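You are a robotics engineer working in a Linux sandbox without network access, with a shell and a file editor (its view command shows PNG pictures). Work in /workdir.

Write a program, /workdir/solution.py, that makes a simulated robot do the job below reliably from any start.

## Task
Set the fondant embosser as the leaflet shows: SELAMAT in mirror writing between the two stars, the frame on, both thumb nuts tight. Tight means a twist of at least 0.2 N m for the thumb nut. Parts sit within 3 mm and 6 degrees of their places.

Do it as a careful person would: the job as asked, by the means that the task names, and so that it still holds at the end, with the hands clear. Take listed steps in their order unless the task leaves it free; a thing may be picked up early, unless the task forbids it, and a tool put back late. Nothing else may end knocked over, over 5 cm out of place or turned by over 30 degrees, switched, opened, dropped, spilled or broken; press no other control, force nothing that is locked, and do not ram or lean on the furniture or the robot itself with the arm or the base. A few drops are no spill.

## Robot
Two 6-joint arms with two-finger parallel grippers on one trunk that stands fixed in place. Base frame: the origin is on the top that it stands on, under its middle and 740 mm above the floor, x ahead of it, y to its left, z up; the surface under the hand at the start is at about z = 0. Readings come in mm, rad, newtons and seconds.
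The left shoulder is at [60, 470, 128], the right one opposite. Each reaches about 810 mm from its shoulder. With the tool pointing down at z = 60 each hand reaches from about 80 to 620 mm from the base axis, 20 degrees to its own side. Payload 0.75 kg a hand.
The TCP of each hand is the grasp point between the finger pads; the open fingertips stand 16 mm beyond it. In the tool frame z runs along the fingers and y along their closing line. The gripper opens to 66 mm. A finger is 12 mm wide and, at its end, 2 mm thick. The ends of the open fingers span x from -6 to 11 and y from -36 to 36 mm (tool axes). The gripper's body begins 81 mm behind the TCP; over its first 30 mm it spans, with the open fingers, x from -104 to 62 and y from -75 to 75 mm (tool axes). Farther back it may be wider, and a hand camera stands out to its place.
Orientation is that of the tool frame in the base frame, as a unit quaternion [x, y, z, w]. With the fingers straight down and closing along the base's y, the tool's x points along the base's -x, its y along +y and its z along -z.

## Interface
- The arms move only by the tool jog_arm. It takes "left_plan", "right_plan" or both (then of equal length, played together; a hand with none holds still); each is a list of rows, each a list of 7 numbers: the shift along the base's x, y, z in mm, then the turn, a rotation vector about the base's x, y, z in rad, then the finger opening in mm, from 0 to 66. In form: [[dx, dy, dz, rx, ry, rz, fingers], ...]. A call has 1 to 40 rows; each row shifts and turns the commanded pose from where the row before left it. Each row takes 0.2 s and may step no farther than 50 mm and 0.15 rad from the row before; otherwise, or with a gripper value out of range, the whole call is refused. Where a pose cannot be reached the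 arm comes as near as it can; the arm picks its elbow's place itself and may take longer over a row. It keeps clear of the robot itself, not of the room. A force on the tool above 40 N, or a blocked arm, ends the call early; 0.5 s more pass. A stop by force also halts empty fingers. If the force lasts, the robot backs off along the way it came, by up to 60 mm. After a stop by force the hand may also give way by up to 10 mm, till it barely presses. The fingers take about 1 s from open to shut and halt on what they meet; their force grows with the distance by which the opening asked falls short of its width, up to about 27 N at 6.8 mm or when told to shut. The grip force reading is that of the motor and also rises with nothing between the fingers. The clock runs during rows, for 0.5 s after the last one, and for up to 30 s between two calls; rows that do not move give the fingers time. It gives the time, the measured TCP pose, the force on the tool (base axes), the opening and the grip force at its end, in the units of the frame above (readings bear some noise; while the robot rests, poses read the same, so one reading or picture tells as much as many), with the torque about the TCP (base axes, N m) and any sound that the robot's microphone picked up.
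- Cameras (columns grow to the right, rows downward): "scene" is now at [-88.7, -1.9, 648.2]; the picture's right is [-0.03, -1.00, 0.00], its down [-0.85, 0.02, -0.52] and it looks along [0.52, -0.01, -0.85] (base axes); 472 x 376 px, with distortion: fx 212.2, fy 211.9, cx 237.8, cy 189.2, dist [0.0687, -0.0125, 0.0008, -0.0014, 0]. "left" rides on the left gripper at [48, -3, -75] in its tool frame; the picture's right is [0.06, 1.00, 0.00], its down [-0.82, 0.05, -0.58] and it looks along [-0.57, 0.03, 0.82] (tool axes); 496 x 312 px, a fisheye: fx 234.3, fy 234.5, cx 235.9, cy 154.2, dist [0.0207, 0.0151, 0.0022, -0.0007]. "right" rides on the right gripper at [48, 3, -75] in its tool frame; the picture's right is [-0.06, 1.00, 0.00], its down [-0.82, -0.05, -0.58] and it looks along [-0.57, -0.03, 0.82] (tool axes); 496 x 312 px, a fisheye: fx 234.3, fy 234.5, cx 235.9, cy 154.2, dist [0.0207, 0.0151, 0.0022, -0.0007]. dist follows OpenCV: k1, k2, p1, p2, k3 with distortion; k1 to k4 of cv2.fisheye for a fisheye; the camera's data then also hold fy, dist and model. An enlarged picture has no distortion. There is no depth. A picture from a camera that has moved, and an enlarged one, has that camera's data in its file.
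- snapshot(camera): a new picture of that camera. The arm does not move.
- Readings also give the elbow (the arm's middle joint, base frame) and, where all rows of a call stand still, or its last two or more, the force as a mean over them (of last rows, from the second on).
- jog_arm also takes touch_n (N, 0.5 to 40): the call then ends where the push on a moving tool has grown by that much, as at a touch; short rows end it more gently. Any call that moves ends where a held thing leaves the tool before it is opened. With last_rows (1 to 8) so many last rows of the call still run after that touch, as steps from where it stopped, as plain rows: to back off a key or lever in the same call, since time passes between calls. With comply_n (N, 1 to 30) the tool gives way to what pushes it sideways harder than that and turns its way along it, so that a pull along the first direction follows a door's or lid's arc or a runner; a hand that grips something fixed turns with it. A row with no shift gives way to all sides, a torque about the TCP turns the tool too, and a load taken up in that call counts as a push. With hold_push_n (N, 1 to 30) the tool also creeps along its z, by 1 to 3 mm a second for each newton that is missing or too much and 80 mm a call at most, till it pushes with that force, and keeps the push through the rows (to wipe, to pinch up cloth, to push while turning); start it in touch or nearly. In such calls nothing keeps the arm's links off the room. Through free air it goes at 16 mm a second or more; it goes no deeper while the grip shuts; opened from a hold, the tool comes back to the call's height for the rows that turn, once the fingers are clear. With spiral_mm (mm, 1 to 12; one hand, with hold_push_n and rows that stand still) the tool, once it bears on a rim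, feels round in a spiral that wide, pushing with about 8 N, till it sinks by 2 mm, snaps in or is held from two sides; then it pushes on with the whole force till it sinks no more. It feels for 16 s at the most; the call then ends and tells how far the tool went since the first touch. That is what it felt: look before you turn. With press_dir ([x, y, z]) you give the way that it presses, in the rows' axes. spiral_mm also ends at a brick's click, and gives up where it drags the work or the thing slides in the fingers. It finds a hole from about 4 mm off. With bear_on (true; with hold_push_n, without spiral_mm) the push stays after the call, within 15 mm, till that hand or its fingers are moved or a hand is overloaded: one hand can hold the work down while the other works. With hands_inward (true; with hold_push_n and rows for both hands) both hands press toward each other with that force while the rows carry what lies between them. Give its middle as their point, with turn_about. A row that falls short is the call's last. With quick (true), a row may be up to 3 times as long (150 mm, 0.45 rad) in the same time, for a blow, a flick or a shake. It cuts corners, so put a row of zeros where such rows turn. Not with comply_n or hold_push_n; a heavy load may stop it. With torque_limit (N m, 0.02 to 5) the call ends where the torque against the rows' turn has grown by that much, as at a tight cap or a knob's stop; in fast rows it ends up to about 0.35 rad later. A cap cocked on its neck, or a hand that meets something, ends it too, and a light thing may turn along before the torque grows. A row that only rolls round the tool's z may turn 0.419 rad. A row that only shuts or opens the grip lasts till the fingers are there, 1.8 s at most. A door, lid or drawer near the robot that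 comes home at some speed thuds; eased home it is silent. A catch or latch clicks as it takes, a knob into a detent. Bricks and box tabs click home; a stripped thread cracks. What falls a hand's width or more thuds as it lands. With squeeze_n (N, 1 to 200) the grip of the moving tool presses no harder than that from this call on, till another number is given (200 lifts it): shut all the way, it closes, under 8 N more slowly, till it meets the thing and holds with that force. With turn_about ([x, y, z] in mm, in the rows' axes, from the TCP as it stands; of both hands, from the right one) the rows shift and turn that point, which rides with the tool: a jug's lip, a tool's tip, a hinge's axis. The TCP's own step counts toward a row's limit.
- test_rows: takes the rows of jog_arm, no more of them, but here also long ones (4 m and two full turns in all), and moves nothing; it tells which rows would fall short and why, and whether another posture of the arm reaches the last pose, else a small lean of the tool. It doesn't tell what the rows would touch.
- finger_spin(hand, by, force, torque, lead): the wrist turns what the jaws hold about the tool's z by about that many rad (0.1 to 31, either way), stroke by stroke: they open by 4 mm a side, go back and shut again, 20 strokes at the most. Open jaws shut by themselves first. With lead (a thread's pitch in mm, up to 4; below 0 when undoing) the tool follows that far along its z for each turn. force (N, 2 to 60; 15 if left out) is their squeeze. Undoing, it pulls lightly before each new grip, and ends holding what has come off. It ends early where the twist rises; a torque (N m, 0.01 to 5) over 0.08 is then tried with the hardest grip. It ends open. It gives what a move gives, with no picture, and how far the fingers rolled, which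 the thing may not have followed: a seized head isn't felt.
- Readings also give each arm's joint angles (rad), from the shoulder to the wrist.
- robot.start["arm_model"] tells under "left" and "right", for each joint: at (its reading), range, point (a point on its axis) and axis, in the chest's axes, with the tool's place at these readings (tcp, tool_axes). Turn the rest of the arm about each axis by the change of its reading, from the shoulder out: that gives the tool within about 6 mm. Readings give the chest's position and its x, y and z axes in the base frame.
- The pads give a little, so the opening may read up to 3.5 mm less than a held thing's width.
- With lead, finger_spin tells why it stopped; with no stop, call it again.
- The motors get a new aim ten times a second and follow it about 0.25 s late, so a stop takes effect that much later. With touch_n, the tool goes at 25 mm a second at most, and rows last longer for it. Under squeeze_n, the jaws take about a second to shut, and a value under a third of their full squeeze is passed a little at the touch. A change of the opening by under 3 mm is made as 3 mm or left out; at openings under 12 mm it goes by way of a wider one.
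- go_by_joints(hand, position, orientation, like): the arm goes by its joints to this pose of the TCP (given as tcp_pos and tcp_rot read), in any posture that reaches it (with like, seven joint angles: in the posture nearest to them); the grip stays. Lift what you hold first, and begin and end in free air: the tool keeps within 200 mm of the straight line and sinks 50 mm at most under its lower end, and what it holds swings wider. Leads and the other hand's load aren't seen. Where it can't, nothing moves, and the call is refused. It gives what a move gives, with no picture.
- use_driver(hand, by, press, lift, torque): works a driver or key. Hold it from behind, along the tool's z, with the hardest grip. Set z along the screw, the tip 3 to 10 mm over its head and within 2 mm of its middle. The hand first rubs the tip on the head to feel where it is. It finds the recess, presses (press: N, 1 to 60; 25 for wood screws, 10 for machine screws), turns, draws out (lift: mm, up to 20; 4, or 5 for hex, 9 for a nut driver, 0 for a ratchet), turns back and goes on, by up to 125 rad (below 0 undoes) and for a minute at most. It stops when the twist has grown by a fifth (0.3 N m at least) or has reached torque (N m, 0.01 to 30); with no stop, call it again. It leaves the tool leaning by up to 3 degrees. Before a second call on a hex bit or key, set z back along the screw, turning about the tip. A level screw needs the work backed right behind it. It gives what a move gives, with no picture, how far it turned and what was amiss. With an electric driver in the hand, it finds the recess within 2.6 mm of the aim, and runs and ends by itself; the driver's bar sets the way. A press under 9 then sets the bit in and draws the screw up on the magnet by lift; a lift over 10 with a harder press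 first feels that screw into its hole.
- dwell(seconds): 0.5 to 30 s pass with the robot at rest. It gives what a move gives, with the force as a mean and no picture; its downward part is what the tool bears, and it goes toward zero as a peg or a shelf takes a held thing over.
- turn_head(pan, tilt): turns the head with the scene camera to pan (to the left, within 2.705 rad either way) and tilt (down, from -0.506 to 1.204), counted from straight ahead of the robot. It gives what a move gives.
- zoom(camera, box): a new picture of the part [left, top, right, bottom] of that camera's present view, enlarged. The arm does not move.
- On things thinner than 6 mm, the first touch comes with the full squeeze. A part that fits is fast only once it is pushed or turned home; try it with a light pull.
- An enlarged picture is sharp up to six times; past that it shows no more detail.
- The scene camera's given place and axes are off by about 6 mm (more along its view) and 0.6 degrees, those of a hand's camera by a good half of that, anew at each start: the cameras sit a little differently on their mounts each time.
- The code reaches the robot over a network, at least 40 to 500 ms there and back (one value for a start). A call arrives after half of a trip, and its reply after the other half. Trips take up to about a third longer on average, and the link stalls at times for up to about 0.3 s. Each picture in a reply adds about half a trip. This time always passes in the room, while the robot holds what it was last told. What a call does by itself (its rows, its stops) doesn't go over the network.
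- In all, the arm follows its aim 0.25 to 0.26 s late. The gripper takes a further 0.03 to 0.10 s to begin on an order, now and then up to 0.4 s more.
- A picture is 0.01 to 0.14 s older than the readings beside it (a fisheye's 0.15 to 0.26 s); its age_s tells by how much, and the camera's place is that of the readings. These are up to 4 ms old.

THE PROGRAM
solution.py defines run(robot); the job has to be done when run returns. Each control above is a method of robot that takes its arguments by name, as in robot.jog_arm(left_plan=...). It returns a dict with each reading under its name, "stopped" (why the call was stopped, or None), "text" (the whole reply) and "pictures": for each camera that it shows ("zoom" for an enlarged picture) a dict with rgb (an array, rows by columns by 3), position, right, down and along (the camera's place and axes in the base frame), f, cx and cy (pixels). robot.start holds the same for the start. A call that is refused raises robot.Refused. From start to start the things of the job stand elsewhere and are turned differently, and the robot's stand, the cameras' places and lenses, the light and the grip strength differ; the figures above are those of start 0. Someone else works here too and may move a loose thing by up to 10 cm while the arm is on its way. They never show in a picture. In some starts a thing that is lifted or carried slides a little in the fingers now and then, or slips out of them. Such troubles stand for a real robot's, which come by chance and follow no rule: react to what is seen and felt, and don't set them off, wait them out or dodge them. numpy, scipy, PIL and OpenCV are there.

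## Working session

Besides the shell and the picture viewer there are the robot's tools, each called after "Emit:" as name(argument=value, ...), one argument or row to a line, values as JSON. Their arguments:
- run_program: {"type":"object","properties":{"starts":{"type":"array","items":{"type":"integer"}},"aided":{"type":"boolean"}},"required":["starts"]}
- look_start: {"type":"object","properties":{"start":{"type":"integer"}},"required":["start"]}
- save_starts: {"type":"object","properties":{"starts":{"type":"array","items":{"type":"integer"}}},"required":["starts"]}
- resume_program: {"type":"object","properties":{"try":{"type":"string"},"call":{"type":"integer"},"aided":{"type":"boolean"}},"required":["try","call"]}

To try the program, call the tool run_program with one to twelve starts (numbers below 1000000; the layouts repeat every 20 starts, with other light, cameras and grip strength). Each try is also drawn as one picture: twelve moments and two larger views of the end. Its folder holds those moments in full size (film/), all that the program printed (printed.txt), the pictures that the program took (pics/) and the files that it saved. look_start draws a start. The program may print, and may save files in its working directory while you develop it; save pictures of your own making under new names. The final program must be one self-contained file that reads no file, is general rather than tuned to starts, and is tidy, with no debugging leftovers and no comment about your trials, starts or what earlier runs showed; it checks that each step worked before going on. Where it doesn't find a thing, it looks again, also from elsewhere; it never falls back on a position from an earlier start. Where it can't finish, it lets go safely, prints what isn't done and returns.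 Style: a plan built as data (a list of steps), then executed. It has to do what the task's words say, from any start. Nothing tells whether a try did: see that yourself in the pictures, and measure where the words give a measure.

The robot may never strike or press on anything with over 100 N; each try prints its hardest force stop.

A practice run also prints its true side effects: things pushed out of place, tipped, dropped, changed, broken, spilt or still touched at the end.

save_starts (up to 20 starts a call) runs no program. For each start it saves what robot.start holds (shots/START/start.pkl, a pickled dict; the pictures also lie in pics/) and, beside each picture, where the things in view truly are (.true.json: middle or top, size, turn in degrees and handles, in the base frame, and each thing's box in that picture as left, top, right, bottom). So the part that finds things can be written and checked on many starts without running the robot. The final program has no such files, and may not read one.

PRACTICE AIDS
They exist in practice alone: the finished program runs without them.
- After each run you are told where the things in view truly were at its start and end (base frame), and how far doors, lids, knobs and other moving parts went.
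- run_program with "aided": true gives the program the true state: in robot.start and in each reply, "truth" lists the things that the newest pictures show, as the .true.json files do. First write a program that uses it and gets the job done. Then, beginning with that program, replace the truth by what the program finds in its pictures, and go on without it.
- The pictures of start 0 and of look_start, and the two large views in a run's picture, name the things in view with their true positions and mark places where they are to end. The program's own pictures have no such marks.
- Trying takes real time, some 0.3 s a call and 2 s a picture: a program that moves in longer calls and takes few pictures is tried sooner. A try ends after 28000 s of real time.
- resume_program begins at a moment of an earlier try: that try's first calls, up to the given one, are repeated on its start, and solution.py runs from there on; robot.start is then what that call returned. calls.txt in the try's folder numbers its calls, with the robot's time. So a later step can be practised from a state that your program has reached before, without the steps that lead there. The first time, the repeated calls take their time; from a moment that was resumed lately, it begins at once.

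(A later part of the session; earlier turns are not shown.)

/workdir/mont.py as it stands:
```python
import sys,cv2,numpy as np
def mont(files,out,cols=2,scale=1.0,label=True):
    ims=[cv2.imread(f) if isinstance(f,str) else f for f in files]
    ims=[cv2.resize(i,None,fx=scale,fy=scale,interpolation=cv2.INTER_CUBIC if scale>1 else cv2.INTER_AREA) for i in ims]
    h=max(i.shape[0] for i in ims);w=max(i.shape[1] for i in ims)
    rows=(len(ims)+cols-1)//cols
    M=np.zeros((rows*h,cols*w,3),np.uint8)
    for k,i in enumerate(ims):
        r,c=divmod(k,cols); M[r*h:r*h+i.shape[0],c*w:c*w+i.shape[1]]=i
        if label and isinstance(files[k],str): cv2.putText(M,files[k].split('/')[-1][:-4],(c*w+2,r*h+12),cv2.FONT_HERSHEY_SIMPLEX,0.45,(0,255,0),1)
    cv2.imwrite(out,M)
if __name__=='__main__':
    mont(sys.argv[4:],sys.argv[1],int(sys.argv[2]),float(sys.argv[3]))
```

```bash
cd /workdir; cat src/z_debug.py; cat build.py; cat tmp/f2.py; cat tmp/pl1.py; grep -n "frame\|FRAME\|PLATE_TOP\|STUD\|BOARD_TOP" src/b_shapes.py
```

```text
import pickle, time
np.set_printoptions(precision=2, suppress=True, linewidth=170)
REC, NOTES = [], open("notes.txt", "w")
def note(*a):
    _print(*[np.round(x, 2) if isinstance(x, float) else np.r_[x[:3], np.degrees(x[3:])] if isinstance(x, np.ndarray) and x.shape == (6,) else x for x in a], file=NOTES, flush=True)
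def record(*a):
    REC.append(copy.deepcopy(a))
def dump():
    pickle.dump(REC, open("rec.pkl", "wb"))
class Spy:
    def __init__(s, r): s.r = r; s.start = r.start; s.Refused = r.Refused; s.n = 0; s.pics = 0; s.truth = s.first_truth = r.start.get("truth"); s.time = 0
    def patch(s):
        s.start = dict(s.start); s.start["pictures"] = dict(s.start.get("pictures") or {})
        for c in ("left", "right", "scene"):
            if c not in s.start["pictures"]: s.start["pictures"][c] = s.snapshot(camera=c)["pictures"][c]
        if STATIC: s.first_truth = STATIC
    def __getattr__(s, name):
        def call(**kw):
            if s.n > MAXCALLS: raise TooLong()
            r = getattr(s.r, name)(**kw); s.n += 1; s.time = r.get("time", s.time)
            if r.get("pictures"): s.pics += 1
            if r.get("truth"): s.truth = r["truth"]
            if r.get("stopped"): note("STOPPED", s.n, name, r["stopped"])
            if name not in ("jog_arm", "zoom", "test_rows"): note("CALL", s.n, name, kw, r["text"][:600].split("time")[0])
            record("call", s.n, name, kw, {k: v for k, v in r.items() if k != "pictures"})
            return r
        return call
_fit = View.fit
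def _spied(self, shape, expected, cov, tries=4):
    f = _fit(self, shape, expected, cov, tries)
    name = next((k for k, v in SHAPES.items() if v is shape), "other")
    record("fit", SPY[0].n, name, self.camera, cv2.imencode(".png", self.covered)[1], expected, cov, tuple(f), self.blocks)
    return f
View.fit = _spied
SPY = []
MAXCALLS = 1400
class TooLong(Exception): pass
_run = run
def run(robot):
    SPY.append(Spy(robot)); t = time.process_time(); SPY[0].patch()
    try:
        _run(SPY[0])
    except TooLong:
        print("TOO LONG")
    finally:
        dump(); print("calls", SPY[0].n, "pictures", SPY[0].pics, "cpu", round(time.process_time() - t))
_print, _said = print, set()
def print(*a):
    line = " ".join(map(str, a))[:150]
    if line not in _said: _print(line)
    _said.add(line)

def tilt_of(T):
    return float(np.arccos(np.clip(T[2, 2], -1, 1)))
import glob,sys
# python3 build.py dev|final [extra files replacing the job]
mode=sys.argv[1]; extra=sys.argv[2:]
parts=[f for f in sorted(glob.glob('/workdir/src/[a-y]_*.py'))]+extra
if mode=='dev': parts.append('/workdir/src/z_debug.py')
s='\n\n\n'.join(open(f).read().strip('\n') for f in parts)+'\n'
import os,json
if mode=='dev': s+='STATIC = %r\n'%(json.load(open('/workdir/shots/%s/pics/000_scene.true.json'%os.environ['S']))['things'][-3:] if 'S' in os.environ else None)
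if mode=='final': s=''.join(l for l in s.splitlines(True) if not l.rstrip().endswith('# DBG'))
open('/workdir/solution.py','w').write(s); compile(s,'solution.py','exec'); print(len(s.splitlines()),'lines')
from common import *
class R: start=pickle.load(open('/workdir/shots/0/start.pkl','rb'))
arms=[Arm(R,s) for s in('left','right')]
def world(y0):
    w=World(FEET); w.board=flat(325,y0,0); w.bed=flat(305,y0,14); w.leaflet=flat(560,y0,4)@pose(turn(.35*Y))
    w.things=[Thing(s.kind,w.bed@s.pose) for s in TILE_SEATS]+[Thing('nut',flat(425,y0-210,14)),Thing('nut',flat(425,y0-275,14))]
    return w
w=world(0)
solid=[(w.board,b) for b in [BOARD,*RESTS]]+[(w.bed,b) for b in SHAPES['bed'].boxes]+[(t.pose,b) for t in w.things[:9] for b in t.shape.boxes+[((-10,-7,0),(10,7,24.5))]]+[(w.bed,((-3,y-3,0),(3,y+3,41))) for y in(-STUD_Y,STUD_Y)]
lo=np.array([apply(T,b[0]) for T,b in solid]); hi=np.array([apply(T,b[1]) for T,b in solid])
P=np.array([(x,y,z) for x in np.arange(-26,27,1.) for y in (0,118,STUD_Y) for z in(-4,4) if abs(x)>=14 or y>0])
def zmin(x,r):
    p=P@turn(r*Y).T+(x,0,0); ins=((p[:,None,:2]>lo[:,:2])&(p[:,None,:2]<hi[:,:2])).all(2)
    return ((ins*hi[:,2]).max(1)-p[:,2]).max()
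rs=np.radians(np.arange(-60,61))
for x in range(280,400,3):
    z=np.array([zmin(x,r) for r in rs]); k=z.argmin(); line='x %d z %.0f roll %d:'%(x,z[k],np.degrees(rs[k]))
    for y0 in(-35,15,-85):
        w=world(y0); f=Thing('frame',flat(x,y0,z[k])@pose(turn(rs[k]*Y))@flat(0,0,-4)); w.things.append(f); t=time.time()
        l=first_leg(w,arms,f,w.bed@FRAME_SEAT.pose)
        line+='  NONE' if l is None else '  %s w%d tip%.1f lean%d %s'%(l.arm.side[0],l.grasp.width,apply(l.grasp.pose,(3.5,0,16))[2],np.degrees(np.arccos(-l.grasp.pose[2,2])),'last' if l.last else 'via')
        line+=' %.1fs'%(time.time()-t)
    print(line,flush=True)
from p1 import *
import dev
dev.note=lambda *a:None
class R: start=pickle.load(open('/workdir/shots/0/start.pkl','rb'))
arms=[Arm(R,s) for s in ('left','right')]
for run in sys.argv[1:]:
    e=panos(run)[0]; v=pview(e); w=World(FEET); S=Surveyor(None,w); S.read_scene(v); out=[]
    for seat in SEATS:
        t=w.next_part(seat); goal=w.bed@seat.pose; n=0; t0=time.time(); tilt=round(np.degrees(tilt_of(t.pose)))
        while True:
            leg=first_leg(w,arms,t,goal if t.kind==seat.kind else None)
            if leg is None: n='NONE'; break
            n+=1; t.pose=leg.end
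            if leg.last: break
            t.pose=w.fallen(t)
            if t.kind=='?' and t.pose[2,2]>0.9: t.kind=seat.kind
        t.pose=goal; t.doubt=SURE; t.kind=seat.kind
        out.append(f'{seat.kind}{"/%d"%tilt if tilt>5 else ""}:{n}({time.time()-t0:.0f}s)')
    print(run,*out,flush=True)
5:BOARD_TOP = 14.0
6:PITCH, POCKET_FLOOR, PLATE_TOP = 24.6, 12.0, 16.0
7:STUD_Y, STUD_TOP = 138.4, 41.0
9:FRAME_TOP, COLLAR, NUT_TOP = 8.0, 8.0, 20.0
10:FRAME_LEVEL = POCKET_FLOOR + FOOT_TOP
11:NUT_LEVEL = FRAME_LEVEL + FRAME_TOP
123:    bed.bounds = ((-40, -160, 0), (40, 160, PLATE_TOP))
128:    bed.block(28.2, 155.7, POCKET_FLOOR, PLATE_TOP + 0.1, True)
132:        bed.rect(pocket, PLATE_TOP + 0.1, 1, -1)
137:    bed.boxes += [((x0, y0, POCKET_FLOOR - 1), (x1, y1, PLATE_TOP)) for x0, x1, y0, y1 in spans]
138:    for y in (-STUD_Y, STUD_Y):
139:        bed.barrel(y, PLATE_TOP + 2, STUD_TOP - 1, 3.0)
144:    """The bed with all its tiles, whose tops show through the frame's window."""
156:    board.bounds = board.block(150, 420, 0, BOARD_TOP, True)
170:def frame_shape():
171:    frame = Shape(4.0)
172:    frame.bounds = frame.block(26, 155, 0, FRAME_TOP)
174:    frame.rect(window, FRAME_TOP, 1, -1)
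175:    frame.rect(window, 0, 0, -1)
176:    for y in (-STUD_Y, STUD_Y):
177:        frame.ring(y, FRAME_TOP, 3.6, 1, -1, 12)
179:    frame.boxes = [((x0, y0, 0), (x1, y1, FRAME_TOP)) for x0, x1, y0, y1 in spans]
180:    return frame
184:    bed, frame = set_bed_shape(), frame_shape()
185:    bed.edges = np.vstack([bed.edges, frame.edges + np.r_[FRAME_LEVEL * Z, np.zeros(11)]])
186:    bed.boxes += [box + FRAME_LEVEL * Z for box in frame.boxes]
228:SHAPES = {**TILES, "frame": frame_shape(), "nut": nut_shape(), "board": board_shape(), "leaflet": leaflet_shape(),
```

```bash
cd /workdir; diff src_bak_045/e_world.py src/e_world.py; cat src/a_geom.py; cat edit.py; cat smoke.py
```

```text
5a6,8
> BED = [((-40, -160, 0), (40, 160, POCKET_FLOOR)), ((-28.5, -156, 0), (28.5, 156, PLATE_TOP)),
>        *[((-4, y - 4, 0), (4, y + 4, STUD_TOP)) for y in (-STUD_Y, STUD_Y)]]
> SEATED_TILE = [((-13, -12.5, 0), (13, 12.5, BODY_TOP)), ((-10.5, -10, 0), (10.5, 10, GLYPH_TOP))]
148d150
<         studs = [((-4, y - 4, 0), (4, y + 4, STUD_TOP)) for y in (-STUD_Y, STUD_Y)]
150,151c152,154
<         fixed += [(self.bed, box) for box in [SHAPES["bed"].bounds, *studs]]
<         return fixed + [(self.leaflet, LEAFLET)] * (self.leaflet is not None) + self.blocks(but)
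---
>         fixed += [(self.bed, box) for box in BED] + [(self.leaflet, LEAFLET)] * (self.leaflet is not None)
>         row = [tile for tile in map(self.at_seat, TILE_SEATS) if tile not in (None, but)]
>         return fixed + [(tile.pose, box) for tile in row for box in SEATED_TILE] + self.blocks(but, *row)
185c188,189
<     of its body, by the ends of its foot, by its sides, or by its top and bottom."""
---
>     of its body, by the ends of its foot, by its sides, or by its top and bottom. The frame is held across its width,
>     deep between the fingers where there is room below it, or else by one rail."""
192c196,201
<         return [grasp(yaw, lean, 4.5, 2.7, 3.5, 52, abs(lean) / 8) for yaw in ends for lean in range(-18, 19, 6)]
---
>         across = [grasp(yaw, lean, 4.5, beyond, 3.5, 52, cost + abs(lean) / 8)
>                   for yaw in ends for lean in range(-18, 19, 6) for beyond, cost in ((7.5, 0), (2.7, 5))]
>         rail = [grasp(yaw, lean, 0, beyond, 3.5, 12, cost)
>                 for yaw in ends for lean in (0, -15, 15) for beyond, cost in ((5.5, 3), (3, 7))]
>         return across + [held._replace(pose=pose(turn(roll * Y), (x, 0, 4)) @ held.pose, cost=held.cost + 4 * abs(roll))
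>                          for held in rail for x in (-20, 20) for roll in (0, -0.35, 0.35)]
300c309,310
<         finishes += [(k, strain + swing(end) + blindness(holds[k][1], end), end) for k, strain in strains(end).items()
---
>         finishes += [(k, strain + swing(end) + blindness(holds[k][1], end), end)
>                      for k, strain in strains(raised(end, 3)).items()
"""Sets the fondant embosser: nine tiles in the leaflet's order, the clamp frame, both thumb nuts.

Lengths are in mm and angles in rad. A pose is a 4 x 4 matrix.
"""
import collections
import copy
import functools
import itertools

import cv2
import numpy as np
from scipy.spatial.transform import Rotation

X, Y, Z = np.eye(3)


# ---------------------------------------------------------------- geometry

def turn(vector):
    return cv2.Rodrigues(np.array(vector, float))[0]


def turn_of(matrix):
    return Rotation.from_matrix(matrix[:3, :3]).as_rotvec()


def pose(axes=None, at=(0, 0, 0)):
    T = np.eye(4)
    if axes is not None:
        T[:3, :3] = axes
    T[:3, 3] = at
    return T


def flat(x, y, z, yaw=0.0):
    return pose(turn(yaw * Z), (x, y, z))


def inv(T):
    return pose(T[:3, :3].T, -T[:3, :3].T @ T[:3, 3])


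def apply(T, points):
    return np.asarray(points, float) @ T[:3, :3].T + T[:3, 3]


def moved(T, step):
    """The pose shifted by step[:3] and turned about its own origin by step[3:], in the outer axes."""
    step = np.r_[step, np.zeros(6 - len(step))]
    return pose(turn(step[3:]) @ T[:3, :3], T[:3, 3] + step[:3])


def raised(T, height):
    return moved(T, (0, 0, height))


def step_between(A, B):
    return np.r_[B[:3, 3] - A[:3, 3], turn_of(B[:3, :3] @ A[:3, :3].T)]


def norm(v):
    return float(np.linalg.norm(v))


def unit(v):
    return np.asarray(v, float) / np.linalg.norm(v, axis=-1, keepdims=True)


def wrap(angle):
    return (angle + np.pi) % (2 * np.pi) - np.pi


def yaw_of(T):
    return float(np.arctan2(T[1, 0] - T[0, 1], T[0, 0] + T[1, 1]))


def corners(box):
    return np.array(list(itertools.product(*zip(*box))), float)


def spread(shift, rise, tilt, yaw):
    """The covariance of a step, from how far a pose may be off sideways, up, in tilt and in yaw."""
    return np.diag(np.square([shift, shift, rise, tilt, tilt, yaw]))


def carried(cov, lever):
    """The covariance of a step, taken over to a point that lies by the lever from the first."""
    A = np.eye(6)
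    A[:3, 3:] = np.cross(np.eye(3), lever).T
    return A @ cov @ A.T


def box_gap(points, box):
    """How far each point lies outside the box (low corner, high corner); below 0 inside it."""
    out = np.maximum(np.subtract(box[0], points), np.subtract(points, box[1]))
    return np.linalg.norm(np.maximum(out, 0), axis=-1) + np.minimum(out.max(-1), 0)


def ray_hits_box(eye, points, box, margin=0.2):
    """Which of the points the box hides from the eye."""
    ray = points - eye
    ray = np.where(np.abs(ray) < 1e-9, 1e-9, ray)
    a, b = (np.add(box[0], margin) - eye) / ray, (np.subtract(box[1], margin) - eye) / ray
    enter, leave = np.minimum(a, b).max(1), np.maximum(a, b).min(1)
    return (enter < leave) & (enter < 1) & (leave > 0)
def sub(p,*pairs):
    p='/workdir/src/'+p; s=open(p).read()
    for a,b in pairs:
        assert s.count(a)==1,(p,a,s.count(a))
        s=s.replace(a,b)
    open(p,'w').write(s)
def between(p,a,b,new):
    p='/workdir/src/'+p; s=open(p).read(); i=s.index(a); j=s.index(b,i) if b else len(s)
    open(p,'w').write(s[:i]+new+s[j:])
import runpy,pickle,os,ast,builtins,symtable
src=open('/workdir/solution.py').read()
os.chdir('/tmp')
g=runpy.run_path('/workdir/solution.py')
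def walk(t):
    for s in t.get_symbols():
        if t.get_name()!='top' and s.is_global() and s.is_referenced() and s.get_name() not in g and not hasattr(builtins,s.get_name()): print('UNDEFINED',s.get_name(),t.get_name())
    for c in t.get_children(): walk(c)
walk(symtable.symtable(src,'s','exec'))
class Stop(BaseException): pass
class R:
    start=pickle.load(open('/workdir/shots/0/start.pkl','rb'))
    class Refused(Exception): pass
    def __getattr__(s,n): raise Stop(n)
try: g['run'](R())
except Stop as e: print('smoke ok',e)
```

```bash
cd /workdir; cat src/c_view.py; sed -n 168,229p src/b_shapes.py
```

```text
# ---------------------------------------------------------------- finding a shape's pose in a picture

Fit = collections.namedtuple("Fit", "pose share cov")
Reading = collections.namedtuple("Reading", "score kind pose")
PALE, HIDDEN = 1, 2


def camera_pose(picture):
    axes = Rotation.from_matrix(np.c_[picture["right"], picture["down"], picture["along"]]).as_matrix()
    return pose(axes, picture["position"])


def zoom_box(picture, points, least):
    """The part of a camera's whole view that shows these points, which are given in the camera's axes."""
    ray = points[:, :2] / np.maximum(points[:, 2:], 1)
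    r = np.linalg.norm(ray, axis=1, keepdims=True) + 1e-9
    k = picture["dist"]
    if picture["model"] == "fisheye":
        bent = np.arctan(r) * np.polyval([k[3], k[2], k[1], k[0], 1], np.arctan(r) ** 2)
    else:
        bent = r * np.polyval([k[1], k[0], 1], np.minimum(r * r, 3))
    size = np.array(picture["rgb"].shape[1::-1])
    pixels = np.clip(ray / r * bent * (picture["f"], picture["fy"]) + (picture["cx"], picture["cy"]), 0, size)
    low, high = pixels.min(0), pixels.max(0)
    half = np.minimum(np.maximum(high - low, least), size) / 2
    middle = np.clip((low + high) / 2, half, size - half)
    return [int(v) for v in np.r_[middle - half, middle + half]]


class View:
    """An enlarged picture, with the best knowledge of where its camera stood."""

    def __init__(self, picture, camera):
        self.rgb, self.camera = picture["rgb"], camera
        self.f, self.centre = picture["f"], np.array([picture["cx"], picture["cy"]])
        self.size = np.array(self.rgb.shape[1::-1])
        self.image = cv2.GaussianBlur(self.rgb.astype(np.float32) + 14, (0, 0), 0.7)
        self.covered, self.blocks = np.zeros(self.rgb.shape[:2], np.uint8), []
        self.wood, self.scale = np.array([230, 195, 145]), 1.0

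    def project(self, points):
        p = apply(inv(self.camera), points)
        return self.f * p[..., :2] / np.maximum(p[..., 2:], 1) + self.centre

    def on_level(self, pixels, z):
        """The points at height z that these pixels show."""
        rays = np.c_[(np.reshape(pixels, (-1, 2)) - self.centre) / self.f, np.ones(np.size(pixels) // 2)]
        rays = rays @ self.camera[:3, :3].T
        return self.camera[:3, 3] + rays * (z - self.camera[2, 3]) / rays[:, 2:]

    def paint(self, canvas, points, value):
        points = points[apply(inv(self.camera), points)[:, 2] > 10]
        if len(points) > 2:
            hull = cv2.convexHull(np.round(np.clip(self.project(points), -8000, 8000) * 8).astype(np.int32))
            cv2.fillConvexPoly(canvas, hull, value, shift=3)

    def behind(self, blocks, hulls=(), mark=HIDDEN):
        """This view without what the blocks (each a pose and a box) and the hulls (each a set of points) hide."""
        view = copy.copy(self)
        view.covered, view.blocks = self.covered.copy(), self.blocks + list(blocks)
        for points in hulls:
            self.paint(view.covered, points, mark)
        return view

    def region(self, T, box):
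        """The pixels that a box with this pose takes up."""
        canvas = np.zeros_like(self.covered)
        self.paint(canvas, apply(T, corners(box)), 1)
        return canvas > 0

    def resampled(self, camera, distance, scale, width, height):
        """What lies this far in front of another camera, as that would show it at so many pixels a mm."""
        centre = np.array([width, height]) / 2
        plane = np.dstack([(np.indices((width, height)).T - centre) / scale, np.full((height, width), distance)])
        grid = np.float32(self.project(apply(camera, plane)))
        rgb = cv2.remap(self.rgb, grid, None, cv2.INTER_LINEAR, borderMode=cv2.BORDER_REPLICATE)
        view = View({"rgb": rgb, "f": scale * distance, "cx": centre[0], "cy": centre[1]}, camera)
        view.covered = cv2.remap(self.covered, grid, None, cv2.INTER_NEAREST, borderValue=HIDDEN)
        view.blocks, view.wood, view.scale = self.blocks, self.wood, scale
        return view

    def from_above(self, z):
        return self.resampled(pose(np.c_[-Y, -X, -Z], (330, 0, z + 10000)), 10000, 0.5, 600, 300)

    def close_up(self, point, scale):
        ray = point - self.camera[:3, 3]
        camera = moved(self.camera, np.r_[0, 0, 0, Rotation.align_vectors(ray, self.camera[:3, 2])[0].as_rotvec()])
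        return self.resampled(camera, norm(ray), scale, 72 * scale, 72 * scale)

    # by colour

    def clue(self, values, blind=HIDDEN):
        """Values from 0 to 1; a half, which tells nothing, where the picture is covered."""
        return np.float32(np.where(self.covered >= blind, 0.5, np.clip(values, 0, 1)))

    def purple(self):
        """Where glare washes the colour out, less of it counts as much."""
        glare = 1 + np.clip((self.image[..., 0] - 200) / 20, 0, 3)
        return self.clue(glare * (np.log(self.image) @ (1.4, -3.5, 2.1) - 0.15))

    def pale(self):
        """What is purple or paler than the board's wood. A tile's shaded side may be neither."""
        red, green, blue = np.log(self.image / self.wood).transpose(2, 0, 1)
        pale = np.minimum.reduce([6 * (blue - red) - 0.25, 25 * (green - red) + 0.3, 3 * blue + 2])
        return self.clue(0.27 + 0.73 * np.clip(np.maximum(pale, 2 * self.purple - 0.4), 0, 1), PALE)

    def amber(self):
        """What is more yellow than both the board's wood and its own surroundings; glints on it are filled in."""
        _, green, blue = np.log(self.image / self.wood).transpose(2, 0, 1)
        tint = np.uint8(np.clip(200 * (green - blue), 0, 255))
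        glint, around = (1 + 2 * round(radius * self.scale) for radius in (3.5, 35))
        tint = cv2.morphologyEx(tint, cv2.MORPH_CLOSE, cv2.getStructuringElement(cv2.MORPH_ELLIPSE, (glint, glint)))
        return self.clue((tint - np.float32(cv2.medianBlur(tint, around))) / 40 - 0.4)

    def sketch(self, kind, T):
        """A small part as it would show in the colours: its whole outline, and its glyph."""
        shape, (outline, ink) = SHAPES[kind], np.zeros((2, *self.covered.shape), np.float32)
        for bar in apply(T, shape.bars):
            self.paint(ink, bar, 0.45 if kind == "?" else 0.85)
        for solid in shape.solids:
            self.paint(outline, apply(T, solid), 1)
        if (self.camera[:3, 3] - T[:3, 3]) @ T[:3, 2] < BODY_TOP:
            ink *= 1 - outline
        return np.maximum(outline, ink), ink

    def explains(self, kind, T, leeway=0):
        """How many pixels' colours the part explains, if it may shift by the leeway, and the pose that does so."""
        inner = np.s_[leeway:self.size[1] - leeway, leeway:self.size[0] - leeway]
        clues = zip((self.amber,) if kind == "nut" else (self.pale, self.purple), self.sketch(kind, T), (1, 2.5))
        gain = sum(weight * (2 * cv2.matchTemplate(clue, drawn[inner], cv2.TM_CCORR) - np.sum(drawn[inner] ** 2))
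                   for clue, drawn, weight in clues)
        _, best, _, shift = cv2.minMaxLoc(gain)
        pixel = norm(T[:3, 3] - self.camera[:3, 3]) / self.f
        return best * pixel ** 2, moved(T, self.camera[:3, :2] @ np.subtract(shift, leeway) * pixel)

    def rate(self, kind, T, cov):
        """How well a small part near this pose suits both the edges and the colours."""
        fit = self.refine(SHAPES[kind], T, T, cov)
        area = self.close_up(apply(T, 14 * Z), 2).explains(kind, fit.pose)[0]
        return Reading(fit.share + area / 1000, kind, fit.pose)

    def read_glyph(self, T, cov, count=12):
        """The best reading of a tile out of so many that suit its colours, and whether no other comes near."""
        near = self.close_up(apply(T, BODY_TOP * Z), 3)
        guesses = sorted(((*near.explains(glyph, T @ flat(0, 0, 0, yaw), 4), glyph) for glyph in GLYPHS
                          for yaw in ((0,) if glyph in "S*" else (0, np.pi))), key=lambda guess: -guess[0])
        best, rival, *_ = sorted((self.rate(glyph, T, cov) for _, T, glyph in guesses[:count]), key=lambda r: -r.score)
        self.rival = rival.score, best.score  # DBG
        return best, best.score > rival.score + 0.05

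    # by edges

    def edges_of(self, shape, T):
        """For the shape's edges in view: their pixels, their normals, and how a step of the pose moves them."""
        edges = shape.facing(apply(inv(T), self.camera[:3, 3]))
        points = apply(T, edges[:, :3])
        pixels = self.project(points)
        cell = np.clip(pixels, 0, self.size - 1).astype(int)
        shown = (pixels > 4).all(1) & (pixels < self.size - 5).all(1) & (self.covered[cell[:, 1], cell[:, 0]] < HIDDEN)
        for place, box in self.blocks:
            shown &= ~ray_hits_box(apply(inv(place), self.camera[:3, 3]), apply(inv(place), points), box, -0.5)
        edges, points, pixels = edges[shown], points[shown], pixels[shown]
        by_shift = np.stack([self.project(points + 0.01 * axis) - pixels for axis in (X, Y, Z)], 2) / 0.01
        along = unit((by_shift @ (edges[:, 3:6] @ T[:3, :3].T)[..., None])[..., 0] + 1e-9)
        by_turn = np.cross((points - T[:3, 3])[:, None], by_shift)
        return pixels, np.c_[along[:, 1], -along[:, 0]], np.concatenate([by_shift, by_turn], 2)

    def edges_near(self, pixels, normals, reach):
        """The offsets and strengths of the picture's clearest edges along each normal."""
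        out, aside = np.arange(-reach - 4, reach + 5), np.linspace(-2.5, 2.5, 5)
        grid = (pixels[:, None, None] + out[:, None, None] * normals[:, None, None]
                + aside[:, None] * (normals[:, ::-1] * (-1, 1))[:, None, None])
        grid = grid.reshape(len(pixels), -1, 2).astype(np.float32)
        profile = cv2.remap(self.image, grid[..., 0], grid[..., 1], cv2.INTER_LINEAR, borderMode=cv2.BORDER_REPLICATE)
        profile = profile.reshape(len(pixels), len(out), len(aside), 3).mean(2)
        profile /= profile.mean(1, keepdims=True)
        slope = np.linalg.norm(profile[:, 2:] - profile[:, :-2], axis=2) / 2
        before, here, after = slope[:, 2:-4], slope[:, 3:-3], slope[:, 4:-2]
        sharp = (here - 0.7 * np.minimum(slope[:, :-6], slope[:, 6:])) / profile[:, 4:-4].mean(2)
        sharp = np.maximum(sharp - 0.003, 0)
        peak = (here >= before) & (here > after)
        strength = peak * sharp / (sharp + 0.03)
        offset = out[4:-4] + peak * 0.5 * (before - after) / np.minimum(before - 2 * here + after, -1e-6)
        best = np.argsort(-strength, axis=1)[:, :max(3, reach // 2)]
        return np.take_along_axis(offset, best, 1), np.take_along_axis(strength, best, 1)

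    def edge_maps(self):
        """For eight directions of the normal: how clear an edge lies near each pixel."""
        across, down = (cv2.Sobel(np.log(self.image), -1, *d, scale=1 / 8) for d in ((1, 0), (0, 1)))
        slopes = [np.linalg.norm(across * np.cos(a) + down * np.sin(a), axis=2) for a in np.arange(8) * np.pi / 8]
        maps = []
        for k, slope in enumerate(slopes):
            clear = np.maximum(slope - 1.5 * slopes[k - 4] - 0.7 * cv2.blur(slope, (7, 7)), 0).astype(np.float32)
            maps.append(cv2.GaussianBlur(cv2.dilate(clear / (clear + 0.03), np.ones((3, 3))), (0, 0), 1.5))
        return np.array(maps)

    def guesses(self, shape, T, cov, keep):
        """The poses round T whose edges fall best on the picture's, each with its score."""
        pixels, normals, moves = self.edges_of(shape, T)
        if len(pixels) < 15:
            return []
        some = np.linspace(0, len(pixels) - 1, min(len(pixels), 120)).astype(int)
        pixels, normals, moves = pixels[some], normals[some], moves[some] @ np.linalg.cholesky(cov)
        ways = np.round(np.arctan2(normals[:, 1], normals[:, 0]) * 8 / np.pi).astype(int) % 8
        across = np.einsum("na,nak->nk", normals, moves)
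        widths, axes = np.linalg.svd(across / np.sqrt(len(some)), full_matrices=False)[1:]
        count = int(np.clip(4 * np.prod(np.maximum(1, widths)), 50, 40000))
        draws = np.random.default_rng(0).normal(size=(count, 6)) * np.clip(widths, 0.01, 1.2) @ axes
        at = np.clip(pixels.ravel() + draws @ moves.reshape(-1, 6).T + 0.5, 0, np.tile(self.size - 1, len(some)))
        at = at.astype(int)
        scores = self.edge_maps[ways, at[:, 1::2], at[:, ::2]].mean(1) - 0.002 * (draws ** 2).sum(1)
        found = []
        while len(found) < keep and scores.max() > 0:
            best = scores.argmax()
            found.append((scores[best], moved(T, np.linalg.cholesky(cov) @ draws[best])))
            scores[np.linalg.norm((draws - draws[best]) @ axes.T * widths, axis=1) < 4] = -1
        return found

    def refine(self, shape, T, expected, cov):
        """Draws the pose onto the picture's edges; the share tells how much of the shape found an edge."""
        belief, known, share = np.linalg.inv(cov), np.zeros((6, 6)), 0.0
        for reach, widths in ((10, (4, 3, 2.2)), (6, (2, 1.5, 1.2)), (4, (1.0, 0.8, 0.8))):
            pixels, normals, moves = self.edges_of(shape, T)
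            if len(pixels) < 15:
                return Fit(expected, 0.0, cov)
            across = np.einsum("na,nak->nk", normals, moves)
            offsets, strengths = self.edges_near(pixels, normals, reach)
            step, pull = np.zeros(6), belief @ step_between(T, expected)
            for width in np.repeat(widths, 2):
                weights = strengths * np.exp(-0.5 * ((offsets - (across @ step)[:, None]) / width) ** 2)
                weights /= weights.sum(1, keepdims=True) + 0.15
                trust = 0.15 / width ** 2
                known = trust * (across.T * weights.sum(1)) @ across
                step = np.linalg.solve(known + belief, trust * across.T @ (weights * offsets).sum(1) + pull)
                share = float(weights.sum(1).mean())
            T = moved(T, step)
        return Fit(T, share, np.linalg.inv(known + belief))

    def fit(self, shape, expected, cov, tries=4):
        """The shape's pose, sought as far round the expected one as the covariance allows."""
        def merit(fit):
            step = step_between(expected, fit.pose)
            return fit.share - min(0.1, 0.004 * step @ np.linalg.solve(cov, step))

        starts = [expected] + [T for _, T in self.guesses(shape, expected, cov, tries)]
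        return max((self.refine(shape, T, expected, cov) for T in starts), key=merit)


def frame_shape():
    frame = Shape(4.0)
    frame.bounds = frame.block(26, 155, 0, FRAME_TOP)
    window = ((-14, -109.5, 0), (14, 109.5, 0))
    frame.rect(window, FRAME_TOP, 1, -1)
    frame.rect(window, 0, 0, -1)
    for y in (-STUD_Y, STUD_Y):
        frame.ring(y, FRAME_TOP, 3.6, 1, -1, 12)
    spans = [(-26, -14, -155, 155), (14, 26, -155, 155), (-26, 26, -155, -109.5), (-26, 26, 109.5, 155)]
    frame.boxes = [((x0, y0, 0), (x1, y1, FRAME_TOP)) for x0, x1, y0, y1 in spans]
    return frame


def clamped_bed_shape():
    bed, frame = set_bed_shape(), frame_shape()
    bed.edges = np.vstack([bed.edges, frame.edges + np.r_[FRAME_LEVEL * Z, np.zeros(11)]])
    bed.boxes += [box + FRAME_LEVEL * Z for box in frame.boxes]
    return bed


def nut_shape():
    """A knurled head on a collar; the origin is under the collar."""
    nut = Shape(2.5)
    nut.bounds = ((-13.5, -13.5, 0), (13.5, 13.5, NUT_TOP))
    nut.ring(0, NUT_TOP, 13.1, 1, 1, 48)
    nut.ring(0, NUT_TOP, 3.15, 1, -1, 24)
    nut.ring(0, COLLAR, 13.1, -1, 1, 48)
    nut.barrel(0, COLLAR, NUT_TOP, 13.3)
    nut.ring(0, 0, 4.15, -1, -1, 30)
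    nut.ring(0, 0, 8, -1, 1, 10)
    for z in (0, COLLAR):
        nut.ring(0, z, 8, 0, 1, 20)
    nut.barrel(0, 0, COLLAR, 8)
    circle = np.array([turn(a * Z) @ X for a in np.arange(16) * np.pi / 8])
    for radius, low, high in ((13.2, COLLAR, NUT_TOP), (8, 0, COLLAR)):
        nut.solids.append(np.vstack([radius * circle + z * Z for z in (low, high)]))
        nut.boxes += [((-x, -y, low), (x, y, high)) for x, y in radius * np.array([(0.7, 0.7), (0.9, 0.4), (0.4, 0.9)])]
    return nut


def fingertip_shape(opening):
    """The fingertips' outline as the hand's camera sees it, in the tool's axes."""
    tips = Shape(0.6)
    for s in (-1, 1):
        line = [(x, s * (opening / 2 + y), z) for x, y, z in
                ((10.8, 5.0, 5.5), (8.74, 0.07, 16.17), (-1.55, 0, 15.82), (-7.5, 1.65, -0.8))]
        for a, b in zip(line, line[1:]):
            tips.line(a, b, -Z, -Z)
    return tips


def finger_points(opening, depths=(0, 5, 10, 16, 24, 34, 48, 64, 80, 97)):
    """For each finger, points on its edges at these distances from its tip, in the tool's axes."""
    return [np.array([(x, s * (opening / 2 + y), 16 - d) for d in depths for y in (0, 2 + 0.36 * d)
                      for x in np.linspace(-1.6 - 0.36 * d, 8.8 + 0.2 * d, 3)]) for s in (-1, 1)]


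TILES = {glyph: TileShape(glyph) for glyph in [*GLYPHS, "?"]}
SHAPES = {**TILES, "frame": frame_shape(), "nut": nut_shape(), "board": board_shape(), "leaflet": leaflet_shape(),
          "bed": bed_shape(), "set bed": set_bed_shape(), "clamped bed": clamped_bed_shape()}
```

```bash
cd /workdir; cat dev.py | head -30; cat tmp/common.py; cd tmp; timeout 570 python3 f2.py
```

```text
import glob,pickle,json,time,sys
for f in sorted(glob.glob('/workdir/src/[a-y]_*.py')): exec(compile(open(f).read(),f,'exec'))
from mont import mont
np.set_printoptions(precision=2,suppress=True,linewidth=170)
def draw(v,shape,T,im=None,col=(0,255,0)):
    im=v.rgb[...,::-1].copy() if im is None else im
    for u in v.edges_of(shape,T)[0]: cv2.circle(im,(int(round(u[0]*16)),int(round(u[1]*16))),12,col,-1,cv2.LINE_AA,4)
    return im
import os
def load_run(run):
    return pickle.load(open(f'/workdir/runs/{run}/rec.pkl','rb'))
@functools.cache
def _pics(run):
    ns=[e[1] for e in load_run(run) if e[0]=='call' and e[2]=='zoom']
    fs=sorted(glob.glob(f'/workdir/runs/{run}/pics/*_zoom.png'),key=lambda f:int(os.path.basename(f).split('_')[0]))
    return dict(zip(ns,fs))
def pic_of(run,n):
    f=_pics(run)[n]; p=json.load(open(f[:-4]+'.json')); p['rgb']=cv2.imread(f)[...,::-1].copy(); return p
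def view_of(run,e):
    """e: a 'fit' entry"""
    p=pic_of(run,e[1]); v=View(p,e[3]); v.covered=cv2.imdecode(e[4],0); v.blocks=e[8]; return v
def big(v,items,box=None,k=3):
    im=cv2.resize(v.rgb[...,::-1],None,fx=k,fy=k,interpolation=cv2.INTER_CUBIC)
    for (shape,T,col) in items:
        for u in v.edges_of(shape,T)[0]: cv2.circle(im,(int(round(((u[0]+.5)*k-.5)*16)),int(round(((u[1]+.5)*k-.5)*16))),18,col,-1,cv2.LINE_AA,4)
    return im if box is None else im[box[1]*k:box[3]*k,box[0]*k:box[2]*k]
def tilt_of(T): return float(np.arccos(np.clip(T[2, 2], -1, 1)))
import sys; sys.path.insert(0,'/workdir')
from dev import *
import dev
def note(*a): print(*[np.round(x, 2) if isinstance(x, float) else np.r_[x[:3], np.degrees(x[3:])] if isinstance(x, np.ndarray) and x.shape == (6,) else x for x in a])
dev.note=note; dev.record=lambda *a:None
RUNS=['029_start2','030_start2']+['031_start%d'%s for s in (23,25,26,27,30,37)]
def pano(run):
    d=pickle.load(open(f'/workdir/runs/{run}/pano.pkl','rb')); p=d['pano']
    k=1300/p['f']; p={**p,'rgb':cv2.resize(p['rgb'],None,fx=k,fy=k),'f':1300,'cx':(p['cx']+.5)*k-.5,'cy':(p['cy']+.5)*k-.5}
    return View(p,camera_pose(p)),d
def kind_of(n): return {'star tile':'*','clamp frame':'frame','thumb nut':'nut'}.get(n,n[7].upper() if n.startswith('letter') else None)
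def compare(w,truth,bedtruth):
    off=w.bed[:2,3]-bedtruth['centre'][:2]; out=[]
    for t in truth:
        k=kind_of(t['name'])
        if not k: continue
        mid=lambda x: apply(x.pose,np.mean(x.shape.bounds,0))-np.r_[off,0]
        x=min(w.things,key=lambda x:norm(mid(x)-t['centre']))
        e=mid(x)-t['centre']; dy=np.degrees(wrap(yaw_of(x.pose)-np.radians(t['yaw']+90)))
        if k in('S','*','frame'): dy=(dy+90)%180-90
        if k=='nut' or t['tilt']>60: dy=0
        dt=np.degrees(tilt_of(x.pose))-t['tilt']
        bad=x.kind!=k or norm(e)>4 or abs(dy)>4 or abs(dt)>5
        if bad: out.append(f"{k}->{x.kind} e={e} dyaw={dy:.0f} tilt={t['tilt']}{dt:+.0f}")
    print('  COMPARE',len(w.things),'things;',out)
FEET=[np.array([60,470,128.]),np.array([60,-470,128.])]
x 280 z 43 roll -39:  r w52 tip-3.0 lean0 last 2.5s  l w52 tip-3.0 lean0 last 2.5s  r w52 tip-3.0 lean0 last 1.9s
x 283 z 45 roll -38:  r w52 tip1.8 lean0 last 2.5s  l w52 tip1.8 lean0 last 2.4s  r w52 tip1.8 lean0 last 2.1s
x 286 z 46 roll -41:  r w52 tip1.8 lean0 last 2.5s  l w52 tip1.8 lean0 last 2.5s  r w52 tip1.8 lean0 last 2.0s
x 289 z 47 roll -45:  r w12 tip-1.2 lean20 via 3.0s  r w12 tip-1.2 lean20 via 3.0s  r w12 tip-1.0 lean24 via 3.0s
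x 292 z 50 roll -44:  r w12 tip1.1 lean14 via 3.5s  l w12 tip1.1 lean14 via 3.6s  r w12 tip-1.5 lean0 via 2.9s
x 295 z 52 roll -49:  r w12 tip-1.3 lean14 via 3.5s  l w12 tip-1.3 lean14 via 3.8s  r w12 tip-1.5 lean0 via 3.0s
x 298 z 56 roll -49:  r w12 tip-1.3 lean14 via 3.6s  l w12 tip-1.3 lean14 via 3.7s  r w12 tip-1.5 lean0 via 3.3s
x 301 z 59 roll -28:  r w52 tip-3.0 lean0 last 2.7s  l w52 tip-3.0 lean0 last 2.6s  r w52 tip-3.0 lean0 last 2.1s
x 304 z 59 roll 0:  r w52 tip-3.0 lean0 last 2.5s  l w52 tip-3.0 lean0 last 2.6s  r w52 tip-3.0 lean0 last 2.0s
x 307 z 59 roll 0:  r w52 tip-3.0 lean0 last 2.5s  l w52 tip-3.0 lean0 last 2.7s  r w52 tip-3.0 lean0 last 2.2s
x 310 z 58 roll 29:  r w52 tip-3.0 lean0 last 2.5s  l w52 tip-3.0 lean0 last 2.5s  r w52 tip-3.0 lean0 last 1.9s
x 313 z 54 roll 53:  r w12 tip-1.2 lean20 via 2.6s  l w12 tip-1.0 lean24 via 2.8s  r w12 tip-1.2 lean20 via 2.3s
x 316 z 52 roll 47:  r w12 tip-1.2 lean20 via 3.0s  l w12 tip-1.3 lean14 via 3.1s  r w52 tip1.8 lean0 last 1.8s
x 319 z 49 roll 45:  r w12 tip-1.2 lean20 via 2.9s  l w12 tip-1.2 lean20 via 3.1s  r w12 tip-1.2 lean20 via 3.1s
x 322 z 47 roll 44:  r w12 tip-1.2 lean20 via 2.8s  l w12 tip-1.2 lean20 via 2.9s  r w12 tip-1.2 lean20 via 3.0s
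x 325 z 46 roll 40:  r w52 tip1.8 lean6 last 2.2s  l w12 tip-1.2 lean20 via 3.0s  r w52 tip1.8 lean0 last 1.8s
x 328 z 45 roll 39:  r w52 tip1.8 lean6 last 2.2s  l w52 tip1.9 lean11 last 2.3s  r w52 tip1.8 lean0 last 1.9s
x 331 z 42 roll 39:  r w52 tip-3.0 lean6 last 2.3s  l w52 tip-2.8 lean11 last 2.5s  r w52 tip-3.0 lean0 last 2.0s
x 334 z 40 roll 39:  r w52 tip1.8 lean6 last 2.4s  l w52 tip1.9 lean11 last 2.4s  r w52 tip1.8 lean0 last 2.0s
x 337 z 37 roll 39:  r w52 tip1.8 lean6 last 2.4s  l w12 tip1.1 lean14 via 3.1s  r w52 tip1.8 lean0 last 1.9s
x 340 z 35 roll 38:  r w12 tip1.1 lean14 via 3.0s  l w12 tip1.1 lean14 via 3.1s  r w12 tip1.0 lean0 via 3.1s
x 343 z 31 roll 27:  r w12 tip-1.2 lean20 via 3.3s  l w12 tip-1.2 lean20 via 3.3s  r w12 tip-1.2 lean20 via 3.3s
x 346 z 30 roll 27:  r w12 tip1.2 lean20 via 3.2s  l w12 tip1.2 lean20 via 3.3s  r w12 tip1.2 lean20 via 3.2s
x 349 z 28 roll 22:  r w12 tip-1.2 lean20 via 3.2s  l w12 tip-1.2 lean20 via 3.3s  r w12 tip-1.2 lean20 via 3.3s
x 352 z 27 roll 21:  r w12 tip-1.2 lean20 via 3.1s  l w12 tip-1.2 lean20 via 3.4s  r w12 tip-1.2 lean20 via 3.2s
x 355 z 27 roll 19:  r w12 tip-1.2 lean20 via 3.1s  l w12 tip-1.2 lean20 via 3.3s  r w12 tip-1.2 lean20 via 3.3s
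x 358 z 26 roll 18:  r w12 tip-1.2 lean20 via 3.3s  l w12 tip-1.2 lean20 via 3.3s  r w12 tip-1.2 lean20 via 3.3s
x 361 z 25 roll 17:  r w12 tip1.0 lean0 via 3.4s  l w12 tip1.2 lean20 via 3.6s  r w12 tip1.0 lean0 via 3.6s
x 364 z 25 roll 14:  r w52 tip1.8 lean0 last 2.7s  l w52 tip1.8 lean6 last 2.8s  r w52 tip1.8 lean0 last 2.2s
x 367 z 27 roll 16:  r w52 tip1.8 lean0 last 2.7s  l w52 tip1.8 lean6 last 2.7s  r w52 tip1.8 lean0 last 2.2s
x 370 z 26 roll -8:  r w12 tip-1.3 lean14 via 4.3s  l w12 tip-1.3 lean14 via 4.6s  r w12 tip-1.5 lean0 via 3.7s
x 373 z 24 roll -13:  r w12 tip-1.3 lean14 via 4.3s  l w12 tip-1.3 lean14 via 4.3s  r w12 tip-1.5 lean0 via 3.6s
x 376 z 24 roll -14:  r w12 tip-1.3 lean14 via 4.1s  l w12 tip-1.3 lean14 via 4.3s  r w12 tip-1.5 lean0 via 3.8s
x 379 z 25 roll -14:  r w12 tip-1.3 lean14 via 4.2s  l w12 tip-1.3 lean14 via 4.2s  r w12 tip-1.5 lean0 via 3.6s
x 382 z 25 roll -16:  r w12 tip-1.3 lean14 via 4.3s  l w12 tip-1.3 lean14 via 4.5s  r w12 tip-1.5 lean0 via 3.7s
x 385 z 26 roll -18:  r w12 tip-1.3 lean14 via 4.3s  l w12 tip-1.3 lean14 via 4.4s  r w12 tip-1.5 lean0 via 3.7s
x 388 z 27 roll -21:  r w12 tip-1.3 lean14 via 4.4s  l w12 tip-1.3 lean14 via 4.7s  r w12 tip-1.5 lean0 via 3.8s
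x 391 z 28 roll -14:  r w52 tip1.8 lean0 last 2.8s  l w52 tip1.8 lean0 last 3.1s  r w52 tip1.8 lean0 last 2.3s
x 394 z 28 roll 0:  r w52 tip-3.0 lean0 last 2.9s  l w52 tip-3.0 lean0 last 2.9s  r w52 tip-3.0 lean0 last 2.4s
x 397 z 28 roll 0:  r w52 tip-3.0 lean0 last 2.8s  l w52 tip-3.0 lean0 last 2.8s  r w52 tip-3.0 lean0 last 2.2s
```

```bash
cd /workdir; cp -r src src_bak_047pre; grep -n "fallen\|corners(.*bounds" src/*.py | cut -c1-170; grep -h "  width" runs/045_start*/notes.txt | awk '{print int($2+0.5)}' | sort -n | uniq -c; ls tmp | tr '\n' ' '
```

```text
src/e_world.py:125:    def fallen(self, thing):
src/e_world.py:126:        """The pose of a thing that has fallen back onto its lowest face."""
src/e_world.py:131:        return raised(T, self.level(*T[:2, 3]) - apply(T, corners(thing.shape.bounds))[:, 2].min())
src/e_world.py:262:        points = corners(thing.shape.bounds) @ stance.T
src/e_world.py:271:    bounds = corners(SHAPES[kind].bounds)
src/f_survey.py:143:        leaflet = [apply(T, corners(SHAPES["leaflet"].bounds)) for T in [self.world.leaflet] if T is not None]
src/g_job.py:214:        return arm.look(apply(thing.pose, corners(np.add(thing.shape.bounds, [[-20], [20]]))))
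src/g_job.py:310:        thing.pose = self.world.fallen(thing)
src/g_job.py:317:        lowest = np.r_[T[:2, 3], apply(T, corners(self.load.shape.bounds))[:, 2].min()]
src/g_job.py:330:        foot, plain_grip = corners(self.load.shape.bounds)[::2], self.grip
      1 19
    146 25
     18 26
      4 33
     12 51
031_start23.png 031_start37.png a.png b.png bedfit.pkl common.py e1.py e2.py e3.py f1.py f2.py f_stub.py g1.py g2.py h1.py job_reach.py job_twist.py n1.py n2.py n3.py n5.py n6.py n7.py n7a.txt o.txt o1.txt o2.txt p1.py p2.py p3.py p4.py pl1.py r1.py r2.py r3.py r4.py s1.py s2.py s3.py s4.py s5.py s6.py s7.py s8.py s9.py t1.py t10.py t11.pkl t11.py t12.py t2.py t3.py t4.py t5.py t6.py t7.py t8.py t9.py tilefit.pkl tw.py tw2.py u1.py u2.py u3.py u4.py v1.py w_046_start2010.pkl w_046_start2011.pkl x1.py x2.py x3.py 
```

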